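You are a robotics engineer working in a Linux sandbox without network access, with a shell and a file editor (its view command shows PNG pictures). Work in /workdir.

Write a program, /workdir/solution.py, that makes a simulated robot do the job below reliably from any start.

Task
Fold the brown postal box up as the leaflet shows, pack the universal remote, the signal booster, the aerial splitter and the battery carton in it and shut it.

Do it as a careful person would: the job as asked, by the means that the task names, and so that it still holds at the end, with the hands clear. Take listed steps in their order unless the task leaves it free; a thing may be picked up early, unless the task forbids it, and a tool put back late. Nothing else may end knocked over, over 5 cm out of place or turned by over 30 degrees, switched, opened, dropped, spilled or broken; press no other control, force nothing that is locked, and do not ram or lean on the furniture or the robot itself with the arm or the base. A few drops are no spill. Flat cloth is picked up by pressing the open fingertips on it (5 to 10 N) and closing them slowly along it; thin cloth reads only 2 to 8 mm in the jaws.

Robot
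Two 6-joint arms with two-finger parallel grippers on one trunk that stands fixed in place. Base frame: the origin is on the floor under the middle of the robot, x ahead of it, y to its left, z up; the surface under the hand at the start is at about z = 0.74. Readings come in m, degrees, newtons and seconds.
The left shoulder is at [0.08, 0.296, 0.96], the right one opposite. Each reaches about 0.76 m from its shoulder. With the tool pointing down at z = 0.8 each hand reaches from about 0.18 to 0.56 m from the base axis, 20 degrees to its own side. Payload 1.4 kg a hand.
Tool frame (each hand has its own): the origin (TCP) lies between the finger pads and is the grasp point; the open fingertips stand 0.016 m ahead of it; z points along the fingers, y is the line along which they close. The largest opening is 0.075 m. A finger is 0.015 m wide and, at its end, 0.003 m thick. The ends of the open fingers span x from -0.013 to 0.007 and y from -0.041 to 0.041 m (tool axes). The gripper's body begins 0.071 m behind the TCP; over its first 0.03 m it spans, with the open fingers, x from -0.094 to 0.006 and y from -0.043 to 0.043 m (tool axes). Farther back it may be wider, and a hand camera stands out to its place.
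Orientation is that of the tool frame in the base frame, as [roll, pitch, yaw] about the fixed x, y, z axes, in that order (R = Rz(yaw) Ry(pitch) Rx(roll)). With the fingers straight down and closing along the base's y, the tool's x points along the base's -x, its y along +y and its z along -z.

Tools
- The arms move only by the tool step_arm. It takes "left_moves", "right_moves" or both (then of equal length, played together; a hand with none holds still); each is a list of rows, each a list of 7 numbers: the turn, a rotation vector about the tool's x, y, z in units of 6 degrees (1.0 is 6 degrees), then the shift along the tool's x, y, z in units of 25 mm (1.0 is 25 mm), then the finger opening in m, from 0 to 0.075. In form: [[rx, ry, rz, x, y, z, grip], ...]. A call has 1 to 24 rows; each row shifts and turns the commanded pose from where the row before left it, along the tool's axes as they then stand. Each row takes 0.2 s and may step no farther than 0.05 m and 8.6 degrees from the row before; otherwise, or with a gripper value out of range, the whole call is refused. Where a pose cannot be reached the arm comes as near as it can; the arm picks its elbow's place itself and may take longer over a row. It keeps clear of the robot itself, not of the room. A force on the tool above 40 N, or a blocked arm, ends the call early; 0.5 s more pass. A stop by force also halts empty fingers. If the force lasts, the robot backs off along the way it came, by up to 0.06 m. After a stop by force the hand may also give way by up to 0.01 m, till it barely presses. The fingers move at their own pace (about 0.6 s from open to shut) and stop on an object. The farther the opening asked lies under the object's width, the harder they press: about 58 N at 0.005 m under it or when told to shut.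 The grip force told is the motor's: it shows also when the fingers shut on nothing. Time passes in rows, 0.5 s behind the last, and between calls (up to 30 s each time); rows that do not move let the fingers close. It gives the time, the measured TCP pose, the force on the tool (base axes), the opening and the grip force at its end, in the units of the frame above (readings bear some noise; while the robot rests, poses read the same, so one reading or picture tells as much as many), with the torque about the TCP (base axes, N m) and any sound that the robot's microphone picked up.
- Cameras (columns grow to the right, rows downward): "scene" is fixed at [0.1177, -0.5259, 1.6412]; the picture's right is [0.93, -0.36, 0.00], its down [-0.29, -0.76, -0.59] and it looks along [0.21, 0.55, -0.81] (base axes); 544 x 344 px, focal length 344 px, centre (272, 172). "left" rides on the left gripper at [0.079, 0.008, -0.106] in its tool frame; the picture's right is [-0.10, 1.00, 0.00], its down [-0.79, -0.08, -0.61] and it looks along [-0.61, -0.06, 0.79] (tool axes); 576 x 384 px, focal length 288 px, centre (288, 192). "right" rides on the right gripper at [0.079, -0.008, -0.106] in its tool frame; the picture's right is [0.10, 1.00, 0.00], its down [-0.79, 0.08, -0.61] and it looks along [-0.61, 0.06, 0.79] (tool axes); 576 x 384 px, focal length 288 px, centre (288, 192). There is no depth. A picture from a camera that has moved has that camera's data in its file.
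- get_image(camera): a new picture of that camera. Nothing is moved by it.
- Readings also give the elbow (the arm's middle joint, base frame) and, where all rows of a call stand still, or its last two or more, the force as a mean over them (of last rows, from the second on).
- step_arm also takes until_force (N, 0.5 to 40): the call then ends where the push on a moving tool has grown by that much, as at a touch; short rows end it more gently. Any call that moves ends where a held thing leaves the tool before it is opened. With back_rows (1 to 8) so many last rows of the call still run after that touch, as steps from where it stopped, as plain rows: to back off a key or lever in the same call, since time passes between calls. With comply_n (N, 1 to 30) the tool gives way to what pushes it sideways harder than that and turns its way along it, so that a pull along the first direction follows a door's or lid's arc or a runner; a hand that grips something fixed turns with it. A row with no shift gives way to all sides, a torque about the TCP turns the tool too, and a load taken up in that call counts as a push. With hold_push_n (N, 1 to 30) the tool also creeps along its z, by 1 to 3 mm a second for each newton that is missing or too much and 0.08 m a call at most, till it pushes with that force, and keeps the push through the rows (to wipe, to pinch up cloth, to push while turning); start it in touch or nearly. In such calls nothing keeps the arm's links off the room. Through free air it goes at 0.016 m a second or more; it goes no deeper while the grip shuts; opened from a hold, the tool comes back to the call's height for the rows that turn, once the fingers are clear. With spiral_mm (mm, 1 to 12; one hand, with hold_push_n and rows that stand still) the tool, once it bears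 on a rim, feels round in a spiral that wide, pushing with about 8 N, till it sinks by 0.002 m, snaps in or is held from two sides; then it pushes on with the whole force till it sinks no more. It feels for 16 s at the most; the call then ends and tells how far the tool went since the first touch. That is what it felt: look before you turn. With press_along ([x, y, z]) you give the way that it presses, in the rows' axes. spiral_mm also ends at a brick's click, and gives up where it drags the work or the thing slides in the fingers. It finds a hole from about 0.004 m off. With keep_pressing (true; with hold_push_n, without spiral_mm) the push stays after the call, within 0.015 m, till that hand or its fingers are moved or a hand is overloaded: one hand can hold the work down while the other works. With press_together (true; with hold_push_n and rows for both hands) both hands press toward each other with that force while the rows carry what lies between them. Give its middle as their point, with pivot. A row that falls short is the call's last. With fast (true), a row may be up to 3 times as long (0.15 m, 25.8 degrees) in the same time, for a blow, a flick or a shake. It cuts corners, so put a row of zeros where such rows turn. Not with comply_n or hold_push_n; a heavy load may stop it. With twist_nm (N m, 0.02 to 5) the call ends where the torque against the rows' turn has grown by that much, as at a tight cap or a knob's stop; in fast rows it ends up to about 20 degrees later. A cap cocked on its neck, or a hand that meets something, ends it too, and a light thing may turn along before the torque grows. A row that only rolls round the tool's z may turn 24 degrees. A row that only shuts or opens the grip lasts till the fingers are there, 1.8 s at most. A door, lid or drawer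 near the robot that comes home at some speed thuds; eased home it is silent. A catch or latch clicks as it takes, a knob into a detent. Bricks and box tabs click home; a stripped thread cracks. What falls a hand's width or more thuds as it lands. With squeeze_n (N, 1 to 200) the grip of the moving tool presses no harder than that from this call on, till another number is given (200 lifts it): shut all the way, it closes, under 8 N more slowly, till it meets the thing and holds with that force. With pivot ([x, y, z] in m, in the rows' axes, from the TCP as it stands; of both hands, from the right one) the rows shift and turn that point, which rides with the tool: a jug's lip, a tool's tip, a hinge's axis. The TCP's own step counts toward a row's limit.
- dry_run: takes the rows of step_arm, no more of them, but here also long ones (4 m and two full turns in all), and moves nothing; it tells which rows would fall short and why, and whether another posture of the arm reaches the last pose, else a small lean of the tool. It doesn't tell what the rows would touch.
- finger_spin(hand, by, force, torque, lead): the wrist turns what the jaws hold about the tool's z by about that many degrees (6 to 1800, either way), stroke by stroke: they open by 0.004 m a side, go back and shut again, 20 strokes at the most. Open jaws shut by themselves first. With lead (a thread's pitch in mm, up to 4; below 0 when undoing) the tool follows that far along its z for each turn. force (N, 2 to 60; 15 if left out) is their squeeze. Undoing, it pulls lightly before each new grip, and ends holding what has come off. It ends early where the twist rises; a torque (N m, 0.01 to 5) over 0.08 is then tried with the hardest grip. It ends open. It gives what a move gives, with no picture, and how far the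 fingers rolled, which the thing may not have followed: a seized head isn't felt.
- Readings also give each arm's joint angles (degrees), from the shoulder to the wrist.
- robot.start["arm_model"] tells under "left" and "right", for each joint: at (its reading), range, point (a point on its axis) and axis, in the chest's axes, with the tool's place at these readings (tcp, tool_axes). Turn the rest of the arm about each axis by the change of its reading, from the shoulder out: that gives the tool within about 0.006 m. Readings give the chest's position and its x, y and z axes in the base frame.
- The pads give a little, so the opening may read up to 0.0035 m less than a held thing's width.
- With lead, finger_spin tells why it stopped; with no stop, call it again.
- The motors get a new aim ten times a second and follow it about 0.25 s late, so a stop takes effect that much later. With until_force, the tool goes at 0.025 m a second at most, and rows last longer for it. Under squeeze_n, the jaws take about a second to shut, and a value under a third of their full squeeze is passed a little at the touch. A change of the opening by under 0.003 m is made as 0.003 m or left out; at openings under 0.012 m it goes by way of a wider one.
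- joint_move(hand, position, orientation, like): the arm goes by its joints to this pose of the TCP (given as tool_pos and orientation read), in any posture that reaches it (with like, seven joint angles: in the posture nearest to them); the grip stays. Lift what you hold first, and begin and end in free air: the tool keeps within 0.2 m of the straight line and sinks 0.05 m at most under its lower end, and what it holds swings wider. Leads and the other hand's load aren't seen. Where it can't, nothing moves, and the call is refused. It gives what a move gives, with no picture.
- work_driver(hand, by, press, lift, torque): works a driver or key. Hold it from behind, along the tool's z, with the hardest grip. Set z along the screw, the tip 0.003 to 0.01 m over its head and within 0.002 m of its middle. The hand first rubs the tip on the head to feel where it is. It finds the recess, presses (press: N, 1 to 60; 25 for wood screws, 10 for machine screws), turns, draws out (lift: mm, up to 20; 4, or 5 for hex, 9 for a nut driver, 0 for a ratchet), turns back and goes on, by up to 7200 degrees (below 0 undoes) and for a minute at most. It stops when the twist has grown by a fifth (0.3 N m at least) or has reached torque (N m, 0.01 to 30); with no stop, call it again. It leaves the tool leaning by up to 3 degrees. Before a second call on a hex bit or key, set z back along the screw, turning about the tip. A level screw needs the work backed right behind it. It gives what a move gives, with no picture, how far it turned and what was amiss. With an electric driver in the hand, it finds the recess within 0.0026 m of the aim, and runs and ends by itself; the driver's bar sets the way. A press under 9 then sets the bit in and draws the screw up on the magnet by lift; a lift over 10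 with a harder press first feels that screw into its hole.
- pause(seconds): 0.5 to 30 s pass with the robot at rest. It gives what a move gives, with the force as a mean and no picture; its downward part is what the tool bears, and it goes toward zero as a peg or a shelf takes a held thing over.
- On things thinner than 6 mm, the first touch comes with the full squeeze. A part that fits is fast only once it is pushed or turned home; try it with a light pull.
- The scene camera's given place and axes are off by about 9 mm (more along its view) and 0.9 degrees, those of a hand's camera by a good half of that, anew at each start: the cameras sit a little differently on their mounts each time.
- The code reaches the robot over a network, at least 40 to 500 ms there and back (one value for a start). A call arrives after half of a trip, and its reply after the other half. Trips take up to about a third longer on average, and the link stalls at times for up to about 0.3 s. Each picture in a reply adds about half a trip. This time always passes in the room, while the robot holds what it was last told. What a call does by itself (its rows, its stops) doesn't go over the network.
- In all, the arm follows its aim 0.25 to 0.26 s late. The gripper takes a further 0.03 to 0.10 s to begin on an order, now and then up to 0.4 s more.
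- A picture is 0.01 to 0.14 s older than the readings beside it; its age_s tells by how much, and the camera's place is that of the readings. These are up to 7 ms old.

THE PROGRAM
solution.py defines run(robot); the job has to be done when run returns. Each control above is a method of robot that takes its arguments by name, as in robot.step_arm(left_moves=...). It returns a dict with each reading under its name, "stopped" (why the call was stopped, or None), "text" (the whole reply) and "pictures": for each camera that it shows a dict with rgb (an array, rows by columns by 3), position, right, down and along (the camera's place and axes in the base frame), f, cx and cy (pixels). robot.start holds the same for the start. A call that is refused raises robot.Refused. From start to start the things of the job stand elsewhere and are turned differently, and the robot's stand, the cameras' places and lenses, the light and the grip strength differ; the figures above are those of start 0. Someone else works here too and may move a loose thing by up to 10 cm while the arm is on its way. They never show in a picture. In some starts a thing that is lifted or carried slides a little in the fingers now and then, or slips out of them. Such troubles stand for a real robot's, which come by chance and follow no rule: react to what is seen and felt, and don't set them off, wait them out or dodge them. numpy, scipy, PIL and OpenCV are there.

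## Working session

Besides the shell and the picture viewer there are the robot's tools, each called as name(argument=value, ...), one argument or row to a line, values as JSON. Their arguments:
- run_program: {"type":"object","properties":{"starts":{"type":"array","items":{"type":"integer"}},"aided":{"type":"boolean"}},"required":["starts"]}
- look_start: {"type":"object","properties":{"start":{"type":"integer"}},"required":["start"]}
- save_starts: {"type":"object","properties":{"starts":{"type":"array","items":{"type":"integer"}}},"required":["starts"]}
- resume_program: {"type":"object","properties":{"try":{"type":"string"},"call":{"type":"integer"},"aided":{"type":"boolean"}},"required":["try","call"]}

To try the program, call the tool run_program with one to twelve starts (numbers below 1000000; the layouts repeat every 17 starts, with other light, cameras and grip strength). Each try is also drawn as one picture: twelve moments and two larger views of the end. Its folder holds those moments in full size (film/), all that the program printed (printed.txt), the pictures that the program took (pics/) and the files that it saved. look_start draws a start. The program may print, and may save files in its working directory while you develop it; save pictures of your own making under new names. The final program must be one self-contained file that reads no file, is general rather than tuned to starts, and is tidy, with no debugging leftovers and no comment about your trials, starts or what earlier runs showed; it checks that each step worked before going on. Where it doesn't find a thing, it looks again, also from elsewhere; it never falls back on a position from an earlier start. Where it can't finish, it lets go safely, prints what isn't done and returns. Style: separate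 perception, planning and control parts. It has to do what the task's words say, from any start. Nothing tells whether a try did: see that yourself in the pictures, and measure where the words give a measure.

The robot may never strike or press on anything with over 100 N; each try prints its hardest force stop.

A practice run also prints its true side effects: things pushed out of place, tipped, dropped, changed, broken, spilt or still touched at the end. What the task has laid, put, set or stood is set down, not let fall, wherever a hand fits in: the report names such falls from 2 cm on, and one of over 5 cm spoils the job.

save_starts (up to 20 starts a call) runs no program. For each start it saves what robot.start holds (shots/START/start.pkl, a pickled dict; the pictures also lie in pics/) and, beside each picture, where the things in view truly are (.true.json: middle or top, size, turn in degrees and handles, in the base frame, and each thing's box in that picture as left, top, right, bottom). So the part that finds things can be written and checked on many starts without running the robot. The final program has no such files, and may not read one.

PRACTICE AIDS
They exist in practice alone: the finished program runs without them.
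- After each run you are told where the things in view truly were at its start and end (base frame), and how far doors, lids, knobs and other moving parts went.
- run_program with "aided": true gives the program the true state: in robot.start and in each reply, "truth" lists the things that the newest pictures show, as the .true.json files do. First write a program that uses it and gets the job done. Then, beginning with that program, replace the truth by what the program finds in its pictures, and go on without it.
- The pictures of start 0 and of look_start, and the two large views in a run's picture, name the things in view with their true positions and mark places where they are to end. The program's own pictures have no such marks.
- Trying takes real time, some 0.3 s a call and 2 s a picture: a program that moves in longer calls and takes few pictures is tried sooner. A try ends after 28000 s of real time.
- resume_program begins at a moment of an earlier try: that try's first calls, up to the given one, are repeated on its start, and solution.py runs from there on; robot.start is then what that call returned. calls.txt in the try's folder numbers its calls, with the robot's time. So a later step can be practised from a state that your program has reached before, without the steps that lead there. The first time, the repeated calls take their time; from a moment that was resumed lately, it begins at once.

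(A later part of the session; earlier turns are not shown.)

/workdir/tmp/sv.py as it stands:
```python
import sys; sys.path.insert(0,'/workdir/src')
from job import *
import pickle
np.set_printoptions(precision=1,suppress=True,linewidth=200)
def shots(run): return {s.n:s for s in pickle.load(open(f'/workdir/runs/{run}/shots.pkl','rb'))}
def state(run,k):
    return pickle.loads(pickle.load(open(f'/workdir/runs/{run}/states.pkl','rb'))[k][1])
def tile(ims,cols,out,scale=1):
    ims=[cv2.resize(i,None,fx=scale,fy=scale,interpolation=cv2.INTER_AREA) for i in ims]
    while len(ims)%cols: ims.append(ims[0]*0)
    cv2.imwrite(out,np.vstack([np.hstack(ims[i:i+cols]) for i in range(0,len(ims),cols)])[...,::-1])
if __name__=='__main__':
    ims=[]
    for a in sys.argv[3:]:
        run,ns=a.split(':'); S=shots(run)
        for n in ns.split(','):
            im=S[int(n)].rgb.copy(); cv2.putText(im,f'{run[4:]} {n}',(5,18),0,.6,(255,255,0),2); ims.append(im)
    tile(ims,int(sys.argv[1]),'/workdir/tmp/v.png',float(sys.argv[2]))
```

run_program(
  starts=[1,2,3,4,5,10],
  aided=true,
)

```text
start 1: the program ran to its end; ended at 351 s after 217 calls; force stops 0; side effects: none; picture: runs/045_start1/film.png
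truly, at the start (base frame, m): brown postal box middle [0.376, 0.072, 0.741], turned 159.0 degrees; universal remote middle [0.28, 0.308, 0.749], turned 118.0 degrees; brown postal box inside top [0.375, 0.07, 0.743], turned 159.0 degrees; signal booster middle [0.454, -0.416, 0.751], turned 97.0 degrees; aerial splitter middle [0.278, -0.353, 0.748], turned 133.0 degrees; battery carton middle [0.478, 0.362, 0.748], turned -97.0 degrees; brown postal box lid middle [0.301, -0.121, 0.741], turned to 0.0 degrees (shut 90.0, open 0.0); brown postal box lid flap middle [0.266, -0.211, 0.741], turned to 0.0 degrees (shut 90.0, open 0.0); brown postal box left lid wing middle [0.408, -0.166, 0.741], turned to 0.0 degrees (shut 90.0, open 0.0); brown postal box back wall middle [0.337, -0.027, 0.741], turned to -0.0 degrees (shut 90.0, open 0.0); brown postal box right lid wing middle [0.192, -0.082, 0.741], turned to 0.0 degrees (shut 90.0, open 0.0); brown postal box left back ear middle [0.455, -0.072, 0.741], turned to 0.0 degrees (shut 90.0, open 0.0); brown postal box right back ear middle [0.22, 0.019, 0.741], turned to 0.0 degrees (shut 90.0, open 0.0); brown postal box right side middle [0.258, 0.118, 0.741], turned to 0.0 degrees (shut 90.0, open 0.0); brown postal box right front ear middle [0.297, 0.218, 0.741], turned to -0.0 degrees (shut 90.0, open 0.0); brown postal box left side middle [0.493, 0.026, 0.741], turned to 0.0 degrees (shut 90.0, open 0.0)
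truly, at the end (base frame, m): brown postal box middle [0.401, 0.04, 0.742], turned -179.0 degrees; universal remote middle [0.298, 0.33, 0.749], turned 92.0 degrees; brown postal box inside top [0.401, 0.038, 0.743], turned -179.0 degrees; signal booster middle [0.454, -0.416, 0.751], turned 97.0 degrees; battery carton middle [0.478, 0.362, 0.748], turned -97.0 degrees; brown postal box inner wall middle [0.398, 0.126, 0.792], turned to 63.8 degrees (shut 90.0, open 0.0); brown postal box wall top middle [0.398, 0.151, 0.783], turned to 51.4 degrees (shut 90.0, open 0.0); brown postal box front wall middle [0.398, 0.136, 0.761], turned to 51.7 degrees (shut 90.0, open 0.0); brown postal box right front ear middle [0.325, 0.117, 0.767], turned to 88.1 degrees (shut 90.0, open 0.0); brown postal box right side middle [0.298, 0.037, 0.766], turned to 87.1 degrees (shut 90.0, open 0.0); brown postal box left front ear middle [0.471, 0.121, 0.766], turned to 87.6 degrees (shut 90.0, open 0.0); brown postal box right back ear middle [0.318, -0.062, 0.767], turned to 40.0 degrees (shut 90.0, open 0.0); brown postal box left back ear middle [0.477, -0.036, 0.766], turned to 91.6 degrees (shut 90.0, open 0.0); brown postal box back wall middle [0.403, -0.067, 0.741], turned to -0.0 degrees (shut 90.0, open 0.0); brown postal box left side middle [0.502, 0.042, 0.766], turned to 89.3 degrees (shut 90.0, open 0.0); brown postal box lid middle [0.406, -0.168, 0.741], turned to 0.0 degrees (shut 90.0, open 0.0)
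truly, parts that move: brown postal box lid turns from 90 (shut) to 0 (open) degrees: 0 at the start, 0 to 0 on the way, 0 at the end; brown postal box lid flap turns from 90 (shut) to 0 (open) degrees: 0 at the start, 0 to 0 on the way, 0 at the end; brown postal box left lid wing turns from 90 (shut) to 0 (open) degrees: 0 at the start, 0 to 0.1 on the way, 0.1 at the end; brown postal box back wall turns from 90 (shut) to 0 (open) degrees: -0 at the start, -0 to -0 on the way, -0 at the end; brown postal box right lid wing turns from 90 (shut) to 0 (open) degrees: 0 at the start, 0 to 0.1 on the way, 0.1 at the end; brown postal box left back ear turns from 90 (shut) to 0 (open) degrees: 0 at the start, -72 to 171.8 on the way, 91.6 at the end; brown postal box right back ear turns from 90 (shut) to 0 (open) degrees: 0 at the start, -58.7 to 40.2 on the way, 40 at the end; brown postal box right side turns from 90 (shut) to 0 (open) degrees: 0 at the start, 0 to 154.9 on the way, 87.1 at the end
FAILED 5 folding and locking the front wall Trouble('the tabs of the front wall have not clicked') [('run_there', 25), ('fold_front', 296)]

start 2: the program ran to its end; ended at 172 s after 112 calls; force stops 0; side effects: none; picture: runs/045_start2/film.png
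truly, at the start (base frame, m): brown postal box middle [0.494, -0.02, 0.741], turned 163.0 degrees; universal remote middle [0.619, 0.35, 0.749], turned 53.0 degrees; brown postal box inside top [0.493, -0.021, 0.743], turned 163.0 degrees; signal booster middle [0.547, -0.428, 0.751], turned -12.0 degrees; aerial splitter middle [0.775, -0.311, 0.748], turned -102.0 degrees; battery carton middle [0.389, 0.297, 0.748], turned 36.0 degrees; brown postal box right front ear middle [0.403, 0.119, 0.741], turned to -0.0 degrees (shut 90.0, open 0.0); brown postal box right side middle [0.373, 0.016, 0.741], turned to 0.0 degrees (shut 90.0, open 0.0); brown postal box wall top middle [0.532, 0.109, 0.741], turned to -0.0 degrees (shut 90.0, open 0.0); brown postal box inner wall middle [0.54, 0.135, 0.741], turned to -0.0 degrees (shut 90.0, open 0.0); brown postal box right lid wing middle [0.323, -0.188, 0.741], turned to 0.0 degrees (shut 90.0, open 0.0); brown postal box front wall middle [0.524, 0.082, 0.741], turned to -0.0 degrees (shut 90.0, open 0.0); brown postal box right back ear middle [0.343, -0.085, 0.741], turned to 0.0 degrees (shut 90.0, open 0.0); brown postal box lid middle [0.435, -0.218, 0.741], turned to 0.0 degrees (shut 90.0, open 0.0); brown postal box back wall middle [0.463, -0.122, 0.741], turned to -0.0 degrees (shut 90.0, open 0.0); brown postal box lid flap middle [0.407, -0.311, 0.741], turned to 0.0 degrees (shut 90.0, open 0.0)
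truly, at the end (base frame, m): brown postal box middle [0.409, 0.012, 0.742], turned -176.0 degrees; universal remote middle [0.619, 0.35, 0.749], turned 53.0 degrees; brown postal box inside top [0.409, 0.01, 0.743], turned -176.0 degrees; signal booster middle [0.547, -0.428, 0.751], turned -12.0 degrees; aerial splitter middle [0.775, -0.311, 0.748], turned -102.0 degrees; battery carton middle [0.389, 0.326, 0.748], turned 1.0 degrees; brown postal box right side middle [0.283, 0.004, 0.742], turned to 0.0 degrees (shut 90.0, open 0.0); brown postal box right front ear middle [0.277, 0.111, 0.742], turned to -0.0 degrees (shut 90.0, open 0.0); brown postal box right back ear middle [0.29, -0.101, 0.742], turned to 0.0 degrees (shut 90.0, open 0.0); brown postal box lid middle [0.422, -0.195, 0.741], turned to 0.0 degrees (shut 90.0, open 0.0); brown postal box back wall middle [0.416, -0.094, 0.742], turned to -0.0 degrees (shut 90.0, open 0.0); brown postal box front wall middle [0.403, 0.118, 0.742], turned to 0.0 degrees (shut 90.0, open 0.0); brown postal box right lid wing middle [0.307, -0.205, 0.742], turned to 0.0 degrees (shut 90.0, open 0.0); brown postal box wall top middle [0.401, 0.146, 0.742], turned to -0.0 degrees (shut 90.0, open 0.0); brown postal box inner wall middle [0.399, 0.173, 0.742], turned to -0.0 degrees (shut 90.0, open 0.0); brown postal box left lid wing middle [0.538, -0.191, 0.742], turned to 0.1 degrees (shut 90.0, open 0.0)
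truly, parts that move: brown postal box right front ear turns from 90 (shut) to 0 (open) degrees: -0 at the start, -0 to -0 on the way, -0 at the end; brown postal box right side turns from 90 (shut) to 0 (open) degrees: 0 at the start, 0 to 0 on the way, 0 at the end; brown postal box wall top turns from 90 (shut) to 0 (open) degrees: -0 at the start, -0 to -0 on the way, -0 at the end; brown postal box inner wall turns from 90 (shut) to 0 (open) degrees: -0 at the start, -0 to -0 on the way, -0 at the end; brown postal box right lid wing turns from 90 (shut) to 0 (open) degrees: 0 at the start, 0 to 0 on the way, 0 at the end; brown postal box front wall turns from 90 (shut) to 0 (open) degrees: -0 at the start, -0 to -0 on the way, 0 at the end; brown postal box right back ear turns from 90 (shut) to 0 (open) degrees: 0 at the start, 0 to 0 on the way, 0 at the end; brown postal box lid turns from 90 (shut) to 0 (open) degrees: 0 at the start, -0.1 to 0 on the way, 0 at the end
FAILED 2 raising the near side Trouble('the box is not where, or not as, it was last seen') [('run_there', 25), ('raise_side', 158), ('start', 107), ('lift_edge', 82), ('look', 44), ('look', 180)]

start 3: the program ran to its end; ended at 174 s after 101 calls; force stops 0; side effects: none; picture: runs/045_start3/film.png
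truly, at the start (base frame, m): brown postal box middle [0.416, -0.015, 0.741], turned 144.0 degrees; universal remote middle [0.456, 0.324, 0.749], turned 77.0 degrees; brown postal box inside top [0.415, -0.016, 0.743], turned 144.0 degrees; signal booster middle [0.535, -0.367, 0.751], turned -104.0 degrees; aerial splitter middle [0.405, -0.43, 0.748], turned 140.0 degrees; battery carton middle [0.327, 0.412, 0.748], turned -145.0 degrees; brown postal box right side middle [0.313, 0.059, 0.741], turned to 0.0 degrees (shut 90.0, open 0.0); brown postal box right front ear middle [0.377, 0.146, 0.741], turned to -0.0 degrees (shut 90.0, open 0.0); brown postal box lid middle [0.294, -0.182, 0.741], turned to -0.0 degrees (shut 90.0, open 0.0); brown postal box right back ear middle [0.251, -0.026, 0.741], turned to 0.0 degrees (shut 90.0, open 0.0); brown postal box back wall middle [0.353, -0.101, 0.741], turned to -0.0 degrees (shut 90.0, open 0.0); brown postal box front wall middle [0.478, 0.071, 0.741], turned to -0.0 degrees (shut 90.0, open 0.0); brown postal box right lid wing middle [0.198, -0.117, 0.741], turned to 0.0 degrees (shut 90.0, open 0.0); brown postal box wall top middle [0.494, 0.094, 0.741], turned to -0.0 degrees (shut 90.0, open 0.0); brown postal box lid flap middle [0.237, -0.26, 0.741], turned to 0.0 degrees (shut 90.0, open 0.0); brown postal box left lid wing middle [0.385, -0.253, 0.741], turned to 0.0 degrees (shut 90.0, open 0.0)
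truly, at the end (base frame, m): brown postal box middle [0.352, 0.047, 0.742], turned 178.0 degrees; universal remote middle [0.456, 0.324, 0.749], turned 77.0 degrees; brown postal box inside top [0.352, 0.045, 0.743], turned 178.0 degrees; signal booster middle [0.535, -0.367, 0.751], turned -104.0 degrees; battery carton middle [0.327, 0.412, 0.748], turned -145.0 degrees; brown postal box left side middle [0.472, 0.043, 0.758], turned to 41.5 degrees (shut 90.0, open 0.0); brown postal box left front ear middle [0.475, 0.151, 0.758], turned to 0.0 degrees (shut 90.0, open 0.0); brown postal box left back ear middle [0.469, -0.062, 0.758], turned to 0.0 degrees (shut 90.0, open 0.0); brown postal box back wall middle [0.349, -0.06, 0.742], turned to -0.0 degrees (shut 90.0, open 0.0); brown postal box lid middle [0.346, -0.161, 0.741], turned to 0.0 degrees (shut 90.0, open 0.0); brown postal box front wall middle [0.355, 0.153, 0.742], turned to 0.1 degrees (shut 90.0, open 0.0); brown postal box right lid wing middle [0.23, -0.16, 0.742], turned to 0.1 degrees (shut 90.0, open 0.0); brown postal box right back ear middle [0.223, -0.055, 0.742], turned to 0.1 degrees (shut 90.0, open 0.0); brown postal box wall top middle [0.356, 0.181, 0.742], turned to -0.0 degrees (shut 90.0, open 0.0); brown postal box left lid wing middle [0.462, -0.167, 0.742], turned to 0.1 degrees (shut 90.0, open 0.0); brown postal box lid flap middle [0.343, -0.257, 0.742], turned to 0.0 degrees (shut 90.0, open 0.0)
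truly, parts that move: brown postal box right side turns from 90 (shut) to 0 (open) degrees: 0 at the start, 0 to 0 on the way, 0 at the end; brown postal box right front ear turns from 90 (shut) to 0 (open) degrees: -0 at the start, -0 to -0 on the way, 0 at the end; brown postal box lid turns from 90 (shut) to 0 (open) degrees: -0 at the start, -0.1 to -0 on the way, 0 at the end; brown postal box right back ear turns from 90 (shut) to 0 (open) degrees: 0 at the start, 0 to 0.1 on the way, 0.1 at the end; brown postal box back wall turns from 90 (shut) to 0 (open) degrees: -0 at the start, -0 to -0 on the way, -0 at the end; brown postal box front wall turns from 90 (shut) to 0 (open) degrees: -0 at the start, -0 to 0.2 on the way, 0.1 at the end; brown postal box right lid wing turns from 90 (shut) to 0 (open) degrees: 0 at the start, 0 to 0.1 on the way, 0.1 at the end; brown postal box wall top turns from 90 (shut) to 0 (open) degrees: -0 at the start, -0 to -0 on the way, -0 at the end
FAILED 1 raising the far side Trouble('the edge of the side- does not come up') [('far_side', 19), ('raise_side', 158), ('start', 110)]

start 4: the program ran to its end; ended at 265 s after 172 calls; force stops 0; side effects: wj box is still touched; picture: runs/045_start4/film.png
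truly, at the start (base frame, m): brown postal box middle [0.48, 0.056, 0.741], turned 172.0 degrees; universal remote middle [0.419, 0.32, 0.749], turned 147.0 degrees; brown postal box inside top [0.48, 0.054, 0.743], turned 172.0 degrees; signal booster middle [0.597, -0.412, 0.751], turned 109.0 degrees; aerial splitter middle [0.45, -0.407, 0.748], turned 167.0 degrees; battery carton middle [0.384, 0.442, 0.748], turned -27.0 degrees; brown postal box right lid wing middle [0.336, -0.136, 0.741], turned to 0.0 degrees (shut 90.0, open 0.0); brown postal box right back ear middle [0.34, -0.031, 0.741], turned to 0.0 degrees (shut 90.0, open 0.0); brown postal box lid middle [0.451, -0.149, 0.741], turned to 0.0 degrees (shut 90.0, open 0.0); brown postal box back wall middle [0.465, -0.049, 0.741], turned to -0.0 degrees (shut 90.0, open 0.0); brown postal box lid flap middle [0.437, -0.245, 0.741], turned to 0.0 degrees (shut 90.0, open 0.0); brown postal box right side middle [0.355, 0.073, 0.741], turned to 0.0 degrees (shut 90.0, open 0.0); brown postal box left lid wing middle [0.565, -0.169, 0.741], turned to 0.0 degrees (shut 90.0, open 0.0); brown postal box left back ear middle [0.59, -0.067, 0.741], turned to 0.0 degrees (shut 90.0, open 0.0); brown postal box right front ear middle [0.37, 0.18, 0.741], turned to -0.0 degrees (shut 90.0, open 0.0); brown postal box left side middle [0.605, 0.038, 0.741], turned to 0.0 degrees (shut 90.0, open 0.0)
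truly, at the end (base frame, m): brown postal box middle [0.409, 0.001, 0.741], turned -179.0 degrees; universal remote middle [0.432, 0.322, 0.749], turned 91.0 degrees; brown postal box inside top [0.409, -0.001, 0.743], turned -179.0 degrees; signal booster middle [0.597, -0.412, 0.751], turned 109.0 degrees; aerial splitter middle [0.45, -0.407, 0.748], turned 167.0 degrees; battery carton middle [0.384, 0.442, 0.748], turned -27.0 degrees; brown postal box right side middle [0.307, 0.0, 0.766], turned to 87.9 degrees (shut 90.0, open 0.0); brown postal box back wall middle [0.41, -0.105, 0.741], turned to 0.0 degrees (shut 90.0, open 0.0); brown postal box right front ear middle [0.289, 0.102, 0.765], turned to -34.8 degrees (shut 90.0, open 0.0); brown postal box right back ear middle [0.292, -0.101, 0.765], turned to -34.8 degrees (shut 90.0, open 0.0); brown postal box left back ear middle [0.524, -0.101, 0.765], turned to -22.6 degrees (shut 90.0, open 0.0); brown postal box left side middle [0.512, 0.002, 0.766], turned to 85.5 degrees (shut 90.0, open 0.0); brown postal box lid middle [0.412, -0.206, 0.742], turned to -0.0 degrees (shut 90.0, open 0.0); brown postal box front wall middle [0.408, 0.107, 0.742], turned to 0.0 degrees (shut 90.0, open 0.0); brown postal box wall top middle [0.407, 0.135, 0.742], turned to -0.0 degrees (shut 90.0, open 0.0); brown postal box right lid wing middle [0.296, -0.211, 0.742], turned to 0.1 degrees (shut 90.0, open 0.0)
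truly, parts that move: brown postal box right lid wing turns from 90 (shut) to 0 (open) degrees: 0 at the start, 0 to 0.1 on the way, 0.1 at the end; brown postal box right back ear turns from 90 (shut) to 0 (open) degrees: 0 at the start, -69.2 to 0 on the way, -34.8 at the end; brown postal box lid turns from 90 (shut) to 0 (open) degrees: 0 at the start, 0 to 0 on the way, -0 at the end; brown postal box back wall turns from 90 (shut) to 0 (open) degrees: -0 at the start, -0 to -0 on the way, 0 at the end; brown postal box lid flap turns from 90 (shut) to 0 (open) degrees: 0 at the start, 0 to 0 on the way, 0 at the end; brown postal box right side turns from 90 (shut) to 0 (open) degrees: 0 at the start, 0 to 158.1 on the way, 87.9 at the end; brown postal box left lid wing turns from 90 (shut) to 0 (open) degrees: 0 at the start, 0 to 0.1 on the way, 0.1 at the end; brown postal box left back ear turns from 90 (shut) to 0 (open) degrees: 0 at the start, -46 to 0 on the way, -22.6 at the end
FAILED 2 raising the near side Trouble('the box is not where, or not as, it was last seen') [('run_there', 25), ('raise_side', 162), ('bend', 133), ('look', 44), ('look', 180)]

start 5: the program ran to its end; ended at 402 s after 241 calls; force stops 0; side effects: none; picture: runs/045_start5/film.png
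truly, at the start (base frame, m): brown postal box middle [0.462, 0.125, 0.741], turned 144.0 degrees; universal remote middle [0.465, 0.396, 0.749], turned -81.0 degrees; brown postal box inside top [0.461, 0.124, 0.743], turned 144.0 degrees; signal booster middle [0.347, -0.259, 0.751], turned 83.0 degrees; aerial splitter middle [0.572, -0.388, 0.748], turned -14.0 degrees; battery carton middle [0.631, 0.327, 0.748], turned -41.0 degrees; brown postal box lid flap middle [0.282, -0.119, 0.741], turned to 0.0 degrees (shut 90.0, open 0.0); brown postal box lid middle [0.339, -0.041, 0.741], turned to -0.0 degrees (shut 90.0, open 0.0); brown postal box left lid wing middle [0.431, -0.113, 0.741], turned to 0.0 degrees (shut 90.0, open 0.0); brown postal box right lid wing middle [0.244, 0.025, 0.741], turned to 0.0 degrees (shut 90.0, open 0.0); brown postal box back wall middle [0.399, 0.04, 0.741], turned to -0.0 degrees (shut 90.0, open 0.0); brown postal box left back ear middle [0.501, -0.034, 0.741], turned to 0.0 degrees (shut 90.0, open 0.0); brown postal box right back ear middle [0.298, 0.115, 0.741], turned to 0.0 degrees (shut 90.0, open 0.0); brown postal box left side middle [0.564, 0.051, 0.741], turned to 0.0 degrees (shut 90.0, open 0.0); brown postal box right front ear middle [0.424, 0.287, 0.741], turned to -0.0 degrees (shut 90.0, open 0.0); brown postal box right side middle [0.36, 0.2, 0.741], turned to 0.0 degrees (shut 90.0, open 0.0)
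truly, at the end (base frame, m): brown postal box middle [0.393, 0.039, 0.742], turned -179.0 degrees; universal remote middle [0.465, 0.396, 0.749], turned -81.0 degrees; brown postal box inside top [0.393, 0.037, 0.743], turned -179.0 degrees; signal booster middle [0.363, -0.371, 0.751], turned 92.0 degrees; aerial splitter middle [0.572, -0.388, 0.748], turned -14.0 degrees; battery carton middle [0.631, 0.327, 0.748], turned -41.0 degrees; brown postal box inner wall middle [0.39, 0.129, 0.796], turned to 72.7 degrees (shut 90.0, open 0.0); brown postal box wall top middle [0.39, 0.151, 0.784], turned to 32.3 degrees (shut 90.0, open 0.0); brown postal box front wall middle [0.39, 0.136, 0.761], turned to 52.1 degrees (shut 90.0, open 0.0); brown postal box right front ear middle [0.319, 0.116, 0.765], turned to 89.6 degrees (shut 90.0, open 0.0); brown postal box right back ear middle [0.321, -0.041, 0.765], turned to 88.9 degrees (shut 90.0, open 0.0); brown postal box right side middle [0.292, 0.037, 0.766], turned to 91.8 degrees (shut 90.0, open 0.0); brown postal box left front ear middle [0.463, 0.12, 0.766], turned to 87.5 degrees (shut 90.0, open 0.0); brown postal box back wall middle [0.395, -0.067, 0.742], turned to 0.0 degrees (shut 90.0, open 0.0); brown postal box left back ear middle [0.469, -0.037, 0.766], turned to 90.9 degrees (shut 90.0, open 0.0); brown postal box left side middle [0.494, 0.041, 0.766], turned to 89.6 degrees (shut 90.0, open 0.0)
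truly, parts that move: brown postal box lid flap turns from 90 (shut) to 0 (open) degrees: 0 at the start, 0 to 0.1 on the way, 0.1 at the end; brown postal box lid turns from 90 (shut) to 0 (open) degrees: -0 at the start, -0 to -0 on the way, 0 at the end; brown postal box left lid wing turns from 90 (shut) to 0 (open) degrees: 0 at the start, 0 to 0.1 on the way, 0.1 at the end; brown postal box right lid wing turns from 90 (shut) to 0 (open) degrees: 0 at the start, 0 to 0.1 on the way, 0.1 at the end; brown postal box back wall turns from 90 (shut) to 0 (open) degrees: -0 at the start, -0 to 0.1 on the way, 0 at the end; brown postal box left back ear turns from 90 (shut) to 0 (open) degrees: 0 at the start, -73.2 to 169 on the way, 90.9 at the end; brown postal box right back ear turns from 90 (shut) to 0 (open) degrees: 0 at the start, -78.9 to 165 on the way, 88.9 at the end; brown postal box left side turns from 90 (shut) to 0 (open) degrees: 0 at the start, 0 to 159.4 on the way, 89.6 at the end
FAILED 5 folding and locking the front wall Trouble('the tabs of the front wall have not clicked') [('run_there', 25), ('fold_front', 296)]

start 10: the program ran to its end; ended at 218 s after 136 calls; force stops 0; side effects: none; picture: runs/045_start10/film.png
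truly, at the start (base frame, m): brown postal box middle [0.477, 0.044, 0.741], turned -21.0 degrees; universal remote middle [0.414, 0.371, 0.749], turned 121.0 degrees; brown postal box inside top [0.477, 0.046, 0.743], turned -21.0 degrees; signal booster middle [0.53, -0.235, 0.751], turned -69.0 degrees; aerial splitter middle [0.345, -0.188, 0.748], turned -57.0 degrees; battery carton middle [0.512, 0.483, 0.748], turned -163.0 degrees; brown postal box left back ear middle [0.398, 0.189, 0.741], turned to 0.0 degrees (shut 90.0, open 0.0); brown postal box left front ear middle [0.32, -0.01, 0.741], turned to -0.0 degrees (shut 90.0, open 0.0); brown postal box inner wall middle [0.418, -0.106, 0.741], turned to -0.0 degrees (shut 90.0, open 0.0); brown postal box wall top middle [0.428, -0.081, 0.741], turned to -0.0 degrees (shut 90.0, open 0.0); brown postal box front wall middle [0.438, -0.055, 0.741], turned to -0.0 degrees (shut 90.0, open 0.0); brown postal box left side middle [0.359, 0.09, 0.741], turned to 0.0 degrees (shut 90.0, open 0.0); brown postal box left lid wing middle [0.446, 0.282, 0.741], turned to 0.0 degrees (shut 90.0, open 0.0); brown postal box back wall middle [0.516, 0.143, 0.741], turned to -0.0 degrees (shut 90.0, open 0.0); brown postal box lid middle [0.553, 0.237, 0.741], turned to 0.0 degrees (shut 90.0, open 0.0); brown postal box right front ear middle [0.555, -0.102, 0.741], turned to -0.0 degrees (shut 90.0, open 0.0)
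truly, at the end (base frame, m): brown postal box middle [0.353, -0.054, 0.742], turned 2.0 degrees; universal remote middle [0.379, 0.408, 0.749], turned 89.0 degrees; brown postal box inside top [0.353, -0.053, 0.743], turned 2.0 degrees; signal booster middle [0.527, -0.295, 0.751], turned -91.0 degrees; aerial splitter middle [0.307, -0.307, 0.748], turned -91.0 degrees; battery carton middle [0.512, 0.483, 0.748], turned -163.0 degrees; brown postal box lid middle [0.347, 0.153, 0.741], turned to 0.0 degrees (shut 90.0, open 0.0); brown postal box front wall middle [0.356, -0.161, 0.742], turned to 0.0 degrees (shut 90.0, open 0.0); brown postal box back wall middle [0.35, 0.052, 0.742], turned to -0.0 degrees (shut 90.0, open 0.0); brown postal box left lid wing middle [0.231, 0.152, 0.742], turned to 0.1 degrees (shut 90.0, open 0.0); brown postal box wall top middle [0.357, -0.189, 0.742], turned to 0.0 degrees (shut 90.0, open 0.0); brown postal box lid flap middle [0.344, 0.249, 0.742], turned to 0.1 degrees (shut 90.0, open 0.0); brown postal box left side middle [0.227, -0.058, 0.742], turned to 0.0 degrees (shut 90.0, open 0.0); brown postal box left front ear middle [0.23, -0.166, 0.742], turned to 0.0 degrees (shut 90.0, open 0.0); brown postal box inner wall middle [0.358, -0.216, 0.742], turned to 0.0 degrees (shut 90.0, open 0.0); brown postal box right lid wing middle [0.463, 0.159, 0.742], turned to 0.1 degrees (shut 90.0, open 0.0)
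truly, parts that move: brown postal box left back ear turns from 90 (shut) to 0 (open) degrees: 0 at the start, 0 to 0 on the way, 0 at the end; brown postal box left front ear turns from 90 (shut) to 0 (open) degrees: -0 at the start, -0 to -0 on the way, 0 at the end; brown postal box inner wall turns from 90 (shut) to 0 (open) degrees: -0 at the start, -0 to -0 on the way, 0 at the end; brown postal box wall top turns from 90 (shut) to 0 (open) degrees: -0 at the start, -0 to -0 on the way, 0 at the end; brown postal box front wall turns from 90 (shut) to 0 (open) degrees: -0 at the start, -0 to -0 on the way, 0 at the end; brown postal box left side turns from 90 (shut) to 0 (open) degrees: 0 at the start, 0 to 0 on the way, 0 at the end; brown postal box left lid wing turns from 90 (shut) to 0 (open) degrees: 0 at the start, 0 to 0.1 on the way, 0.1 at the end; brown postal box back wall turns from 90 (shut) to 0 (open) degrees: -0 at the start, -0 to -0 on the way, -0 at the end
FAILED 1 raising the far side Trouble('the box does not slide to its place') [('far_side', 18), ('settle', 14), ('bring_box', 70)]
```

```bash
cd /workdir/tmp; cat > lg <<'EOF'
#!/bin/bash
# lg run from to [pattern]
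awk -v a=$2 -v b=$3 '{if(match($0,/\[[0-9]+\]/)){n=substr($0,RSTART+1,RLENGTH-2)+0}; if(n>=a&&n<=b)print}' /workdir/runs/$1/log.txt | grep -E "${4:-.}" | sed -E 's/\. / /g; s/\.\]/]/g; s/ +/ /g; s/\[ /[/g; s/ \]/]/g; s/boxerr/be/; s/back ear/bear/g; s/front ear/fear/g' | cut -c1-${W:-150}
EOF
chmod +x lg; ./lg 045_start2 60 200 'LOOK|=='; echo; ./lg 045_start4 135 200 'LOOK|=='; echo; ./lg 045_start3 46 200 'LOOK|==|lift_edge 1[0-9]'; echo; ./lg 045_start10 85 200 'LOOK|=='
```

```text
 [61] LOOK r sup 246 ag 0 shift [-0.4 0.1 0.4] dbox [-0.3 -0.4] be [-0.3 -0.4] -0.1 | true | off {}
 [67] LOOK r sup 198 ag 2 shift [-0.9 0.7 -0.5] dbox [-14 14.2] be [2 -2.9] 0.1 | true | off {}
 [70] LOOK r sup 172 ag 2 shift [-0.9 0.5 -0.1] dbox [-1.9 1] be [0.1 -1.9] -0.3 | true | off {}
 [76] LOOK r sup 192 ag 0 shift [-0.5 0.1 -0.6] dbox [-6.2 5.5] be [0.5 -2.3] -0.0 | true | off {}
 [80] LOOK l sup 60 ag 0 shift [0.8 0.1 -0.2] dbox [2 -0.3] be [2.5 -2.6] -0.3 | true | off {}
 [82] LOOK l sup 56 ag 0 shift [0.4 0.1 -0.2] dbox [1 -0.1] be [3.5 -2.7] -0.5 | true | off {}
 [86] LOOK l sup 73 ag 0 shift [-0.1 0.4 -0.5] dbox [0.2 1.2] be [2.8 -1.5] -0.2 | true side-=14 | off {}
 [92] LOOK l sup 113 ag 0 shift [0 0.4 -0.2] dbox [0.4 0.9] be [3.2 -0.6] -0.2 | true side-=14 | off {}
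 [97] LOOK l sup 80 ag 6 shift [-0.3 0.4 -0.3] dbox [0.1 0.1] be [2.2 -0.5] -0.5 | true side-=88 fear-=-36 bear-=-36 | off {'bear-': -17}
== [99] t152 1 raising the far side: box(351,73,-86) bear-=-36 side-=88 fear-=-36
 [102] LOOK r sup 172 ag 4 shift [-1 -0.2 -0.3] dbox [-2.7 -0.5] be [0.5 -1.1] -0.5 | true side-=88 | off {}
 [108] LOOK r sup 207 ag 6 shift [0 -0.3 -0.4] dbox [4.2 -6.5] be [-1.8 -1.1] -0.9 | true side-=88 fear-=-36 | off {}
 [112] LOOK l sup 0 ag 59 shift [0 0 0] dbox [0 0] be [-1.8 -1.1] -0.9 | true bear-=-36 | off {'bear-': -17}

 [140] LOOK r sup 224 ag 0 shift [0.1 -0.3 0.3] dbox [5.8 -11.8] be [-1.2 -0.4] -0.2 | true side-=86 fear-=-24 | off {}
 [143] LOOK r sup 180 ag 0 shift [0.2 -0.1 1] dbox [0.3 -0.9] be [-0.8 -1.3] -0.1 | true side-=86 | off {}
 [149] LOOK r sup 221 ag 0 shift [-0 0.1 0.5] dbox [2.5 -5.6] be [-1.1 0.2] -0.3 | true side-=86 fear-=-24 | off {}
 [153] LOOK l sup 34 ag 0 shift [0.4 1.2 -1] dbox [1.8 0.6] be [0.7 0.8] -0.2 | true bear-=-23 | off {}
 [155] LOOK l sup 30 ag 0 shift [0.5 1.5 -1.2] dbox [1.6 1.8] be [2.2 2.6] -0.4 | true bear-=-23 | off {}
 [159] LOOK l sup 31 ag 0 shift [-0.3 1.4 -1.7] dbox [-0 1.3] be [2.2 4] 0.1 | true side+=14 bear-=-23 | off {}
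 [165] LOOK l sup 62 ag 8 shift [0.7 0.6 -1.6] dbox [1.2 -1.2] be [3.5 2.7] 0.4 | true side+=14 bear-=-23 side-=86 | off {}
 [170] LOOK l sup 72 ag 10 shift [-0.3 -0.5 -0.5] dbox [-0.5 -1.1] be [3 1.7] 0.1 | true side+=88 bear+=-35 bear-=-23 fear+=-35 side-=86 | off {'side+
 [172] LOOK l sup 45 ag 35 shift [-0.3 -0.5 -0.5] dbox [0 0] be [3 1.7] 0.1 | true side+=88 fear+=-35 bear+=-35 bear-=-23 side-=86 | off {'side+': 8, 

== [46] t72 0 looking the table over: box(401,-15,-127) 
 [49] LOOK r sup 195 ag 0 shift [-0.2 -0.2 0.2] dbox [-0 -0.2] be [-0 -0.2] -0.1 | true | off {}
 [55] LOOK r sup 215 ag 0 shift [-1.3 0.9 0.1] dbox [-22.9 8.9] be [2.9 -0.4] 0.8 | true | off {}
 [58] LOOK r sup 200 ag 0 shift [-0.7 -0.2 0.1] dbox [-1 -0.3] be [1.9 -0.8] 0.5 | true | off {}
 [64] LOOK r sup 205 ag 0 shift [-1.5 0.6 0.2] dbox [-23.6 6.6] be [2.7 -0.2] 0.8 | true | off {}
 [66] t117 start/lift_edge 14 l p[474.3 53.5 91] F[-6 3 -0] o75.0 
 [68] LOOK l sup 48 ag 5 shift [-0.3 0.8 -0.5] dbox [-1.4 2.2] be [1.3 2] 0.2 | true | off {}
 [70] LOOK l sup 51 ag 4 shift [-0 0.5 -0.3] dbox [-0.3 0.9] be [1 3] 0.1 | true | off {}
 [71] t124 start/lift_edge 11 l p[476.9 52.2 12.6] F[-5 -1 29] o74.3 
 [72] t127 start/lift_edge 12 l p[457 51.9 25.8] F[-1 1 24] o53.4 
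 [74] LOOK l sup 61 ag 0 shift [-0.6 0.7 -1.5] dbox [-0.4 -0.3] be [0.7 1.6] 0.3 | true side-=13 | off {'side-': 4}
 [77] LOOK l sup 56 ag 0 shift [-0.2 0.3 -0.7] dbox [-1.1 -0.3] be [-0.4 1.3] 0.4 | true side-=13 | off {'side-': 4}
 [79] LOOK l sup 55 ag 0 shift [0.1 0.4 -0.6] dbox [-0.3 -0.2] be [-0.7 1.1] 0.4 | true side-=13 | off {'side-': 4}
 [80] t138 start/lift_edge 11 l p[480.4 53.4 12.4] F[-6 -1 29] o73.7 
 [81] t142 start/lift_edge 12 l p[462.2 51.9 25.8] F[3 -1 22] o51.1 
 [83] LOOK l sup 47 ag 11 shift [2.6 0.8 0.1] dbox [8.5 2.7] be [-0.1 1.4] 0.2 | true side-=21 | off {'side-': 0}
 [86] LOOK l sup 49 ag 0 shift [0.7 0.8 -0.3] dbox [1.8 1.7] be [1.6 3.2] 0.1 | true side-=21 | off {'side-': 0}
 [88] LOOK l sup 41 ag 0 shift [0.1 0.4 -0.6] dbox [-0.2 0.3] be [1.4 3.5] 0.2 | true side-=21 | off {'side-': 0}
 [89] t153 start/lift_edge 11 l p[470.3 50.3 12.2] F[-5 -1 28] o74.1 
 [90] t156 start/lift_edge 12 l p[448.7 50.2 25.9] F[1 -1 25] o55.9 
 [92] LOOK l sup 47 ag 12 shift [1.1 0.2 0] dbox [3.7 0.6] be [2.1 4] 0.7 | true side-=27 | off {'side-': 1}
 [95] LOOK l sup 41 ag 0 shift [0.1 -0 0] dbox [0.2 -0] be [2.4 4] 0.7 | true side-=25 | off {'side-': 0}
 [97] LOOK l sup 44 ag 0 shift [0 0.1 -0.3] dbox [-0.3 -0.1] be [2 3.9] 0.8 | true side-=25 | off {'side-': 0}
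 [98] t167 start/lift_edge 11 l p[466.5 51.4 12.1] F[-9 1 30] o73.9 
 [99] t171 start/lift_edge 12 l p[442 53 23.1] F[-2 1 27] o43.3 
 [101] LOOK l sup 35 ag 10 shift [1.7 -0 0] dbox [5.1 0.3] be [8.1 4.3] 0.8 | true side-=42 | off {'side-': 2}

 [93] LOOK l sup 143 ag 0 shift [-0.5 -0.6 1.1] dbox [-1.7 1] be [-1.7 1] -0.1 | true | off {}
 [100] LOOK l sup 205 ag 1 shift [-0.3 0.1 -0.5] dbox [-5.7 17.4] be [-1.9 -2.3] -1.1 | true | off {}
 [103] LOOK l sup 134 ag 0 shift [0 -0.2 -0] dbox [0.5 0.2] be [-1.4 -2.2] -1.0 | true | off {}
 [109] LOOK l sup 191 ag 0 shift [-0 0.7 -0.7] dbox [7.4 -0] be [-1.6 -2] -0.5 | true | off {}
 [112] LOOK l sup 145 ag 0 shift [-0 0.1 -0.5] dbox [0.6 0.1] be [-1 -1.9] -0.4 | true | off {}
 [118] LOOK l sup 191 ag 0 shift [-0.3 0.5 -0.8] dbox [4.3 -4.1] be [-1.2 -1.7] -1.1 | true | off {}
 [121] LOOK l sup 150 ag 0 shift [-0.1 0.3 -0.4] dbox [0.6 -0.4] be [-0.6 -2.1] -1.0 | true | off {}
 [127] LOOK l sup 198 ag 0 shift [-0.3 0.2 -0.5] dbox [1.3 -2.7] be [-0.9 -2.2] -0.9 | true | off {}
 [130] LOOK l sup 154 ag 0 shift [-0.1 0.5 -0.5] dbox [1 -0.9] be [0.1 -3.1] -0.8 | true | off {}
 [136] LOOK l sup 196 ag 0 shift [-0.6 -0.1 -0.5] dbox [-2.8 2.1] be [-1.3 -2] -0.4 | true | off {}
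```

```bash
cd /workdir/tmp && ./lg 045_start3 50 64 'slide_box'; ./lg 045_start10 94 109 'slide_box'; python3 sv.py 2 0.8 045_start2:112 045_start4:170,172,153
```

```text
 [50] t87 bring_box/slide_box 3 l p[412.7 28 35.2] F[-1 -0 2] o0.0 r p[284.4 -156 26.7] F[1 1 2] o0.0 
 [51] t88 bring_box/slide_box 5 l p[412.7 28.8 21.5] F[1 0 10] o0.0 r p[286.4 -155.6 17.3] F[2 -1 13] o0.0 
 [52] t93 bring_box/slide_box 17 l p[331.2 85.9 19.9] F[7 -1 11] o0.0 r p[341.9 -132.4 18.2] F[-4 -2 8] o0.0 
 [53] t95 bring_box/slide_box 6 l p[331.2 84 29.1] F[1 1 -3] o0.0 r p[337.2 -135 25] F[0 1 -3] o0.0 
 [54] t97 bring_box/slide_box 7 l p[331.6 83.2 164.6] F[3 -1 0] o0.0 r p[337.7 -135.4 159.7] F[1 -1 -1] o0.0 
 [56] t98 slide_box/rise 1 l p[331.6 83.3 164.5] F[-0 -1 -1] o0.0 r p[337.6 -134.8 160] F[-0 -0 -1] o0.0 
 [57] t100 bring_box/slide_box 4 l p[359.1 78.1 102.8] F[-0 -0 2] o0.0 r p[313.2 -135 93.6] F[-1 -1 0] o0.0 
 [59] t102 bring_box/slide_box 3 l p[359.6 79.7 34] F[-1 -1 2] o0.0 r p[312.8 -135.1 25.9] F[0 -1 2] o0.0 
 [60] t104 bring_box/slide_box 5 l p[357.9 83.1 21.7] F[-3 1 11] o0.0 r p[313.9 -135.6 16] F[-1 -1 13] o0.0 
 [61] t107 bring_box/slide_box 13 l p[299.2 82.8 21.4] F[6 2 11] o0.0 r p[360.7 -132.5 16.3] F[-6 -2 10] o0.0 
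 [62] t109 bring_box/slide_box 6 l p[303.5 80.4 31.1] F[0 0 -3] o0.0 r p[355.5 -132.1 23.8] F[2 1 -2] o0.0 
 [63] t111 bring_box/slide_box 7 l p[302.1 80.7 163.9] F[-1 -1 -2] o0.0 r p[356 -132.5 156.8] F[-0 -0 -2] o0.0 
 [94] t152 bring_box/slide_box 3 l p[529.8 233.2 28.8] F[-1 0 2] o0.0 r p[445.1 13.1 31] F[0 1 1] o0.0 
 [95] t154 bring_box/slide_box 6 l p[533.4 233.5 14.4] F[-6 -1 8] o0.0 r p[445.2 13.7 17.4] F[-4 -3 10] o0.0 
 [96] t160 bring_box/slide_box 24 l p[382.8 158.8 15.4] F[10 10 21] o0.0 r p[314.7 -102.6 16.6] F[3 -2 15] o0.0 
 [97] t162 bring_box/slide_box 7 l p[360.2 136.3 17.5] F[11 10 23] o0.0 r p[312.3 -104.9 16.6] F[5 -1 18] o0.0 
 [98] t164 bring_box/slide_box 6 l p[338.3 130.4 23.3] F[4 -0 -2] o0.0 r p[324.2 -97.5 25] F[1 0 -2] o0.0 
 [99] t166 bring_box/slide_box 7 l p[336 128.6 155.6] F[0 0 -2] o0.0 r p[326.6 -95.9 157.5] F[0 -1 -2] o0.0 
 [101] t168 slide_box/rise 1 l p[334 127.2 155.2] F[4 -0 0] o0.0 r p[326.6 -96.1 157.1] F[1 1 0] o0.0 
 [102] t169 bring_box/slide_box 4 l p[386.2 145.2 94] F[-3 0 1] o0.0 r p[326.4 -73.6 94] F[-4 -3 1] o0.0 
 [104] t171 bring_box/slide_box 3 l p[386.7 145.1 29.4] F[-0 0 2] o0.0 r p[323.8 -74.2 28.9] F[1 -1 1] o0.0 
 [105] t173 bring_box/slide_box 5 l p[388.3 145.2 17.3] F[2 2 14] o0.0 r p[326.1 -74.4 17] F[-0 -1 13] o0.0 
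 [106] t176 bring_box/slide_box 13 l p[298.6 107 19.4] F[8 8 18] o0.0 r p[326.3 -121.4 16.5] F[-0 2 12] o0.0 
 [107] t178 bring_box/slide_box 5 l p[296.9 106.1 26.2] F[2 -0 -3] o0.0 r p[331.8 -115.8 24.7] F[0 -0 -3] o0.0 
 [108] t180 bring_box/slide_box 7 l p[294.6 105.7 158.5] F[2 -1 -2] o0.0 r p[334.5 -115.2 157] F[-0 0 -3] o0.0 
```

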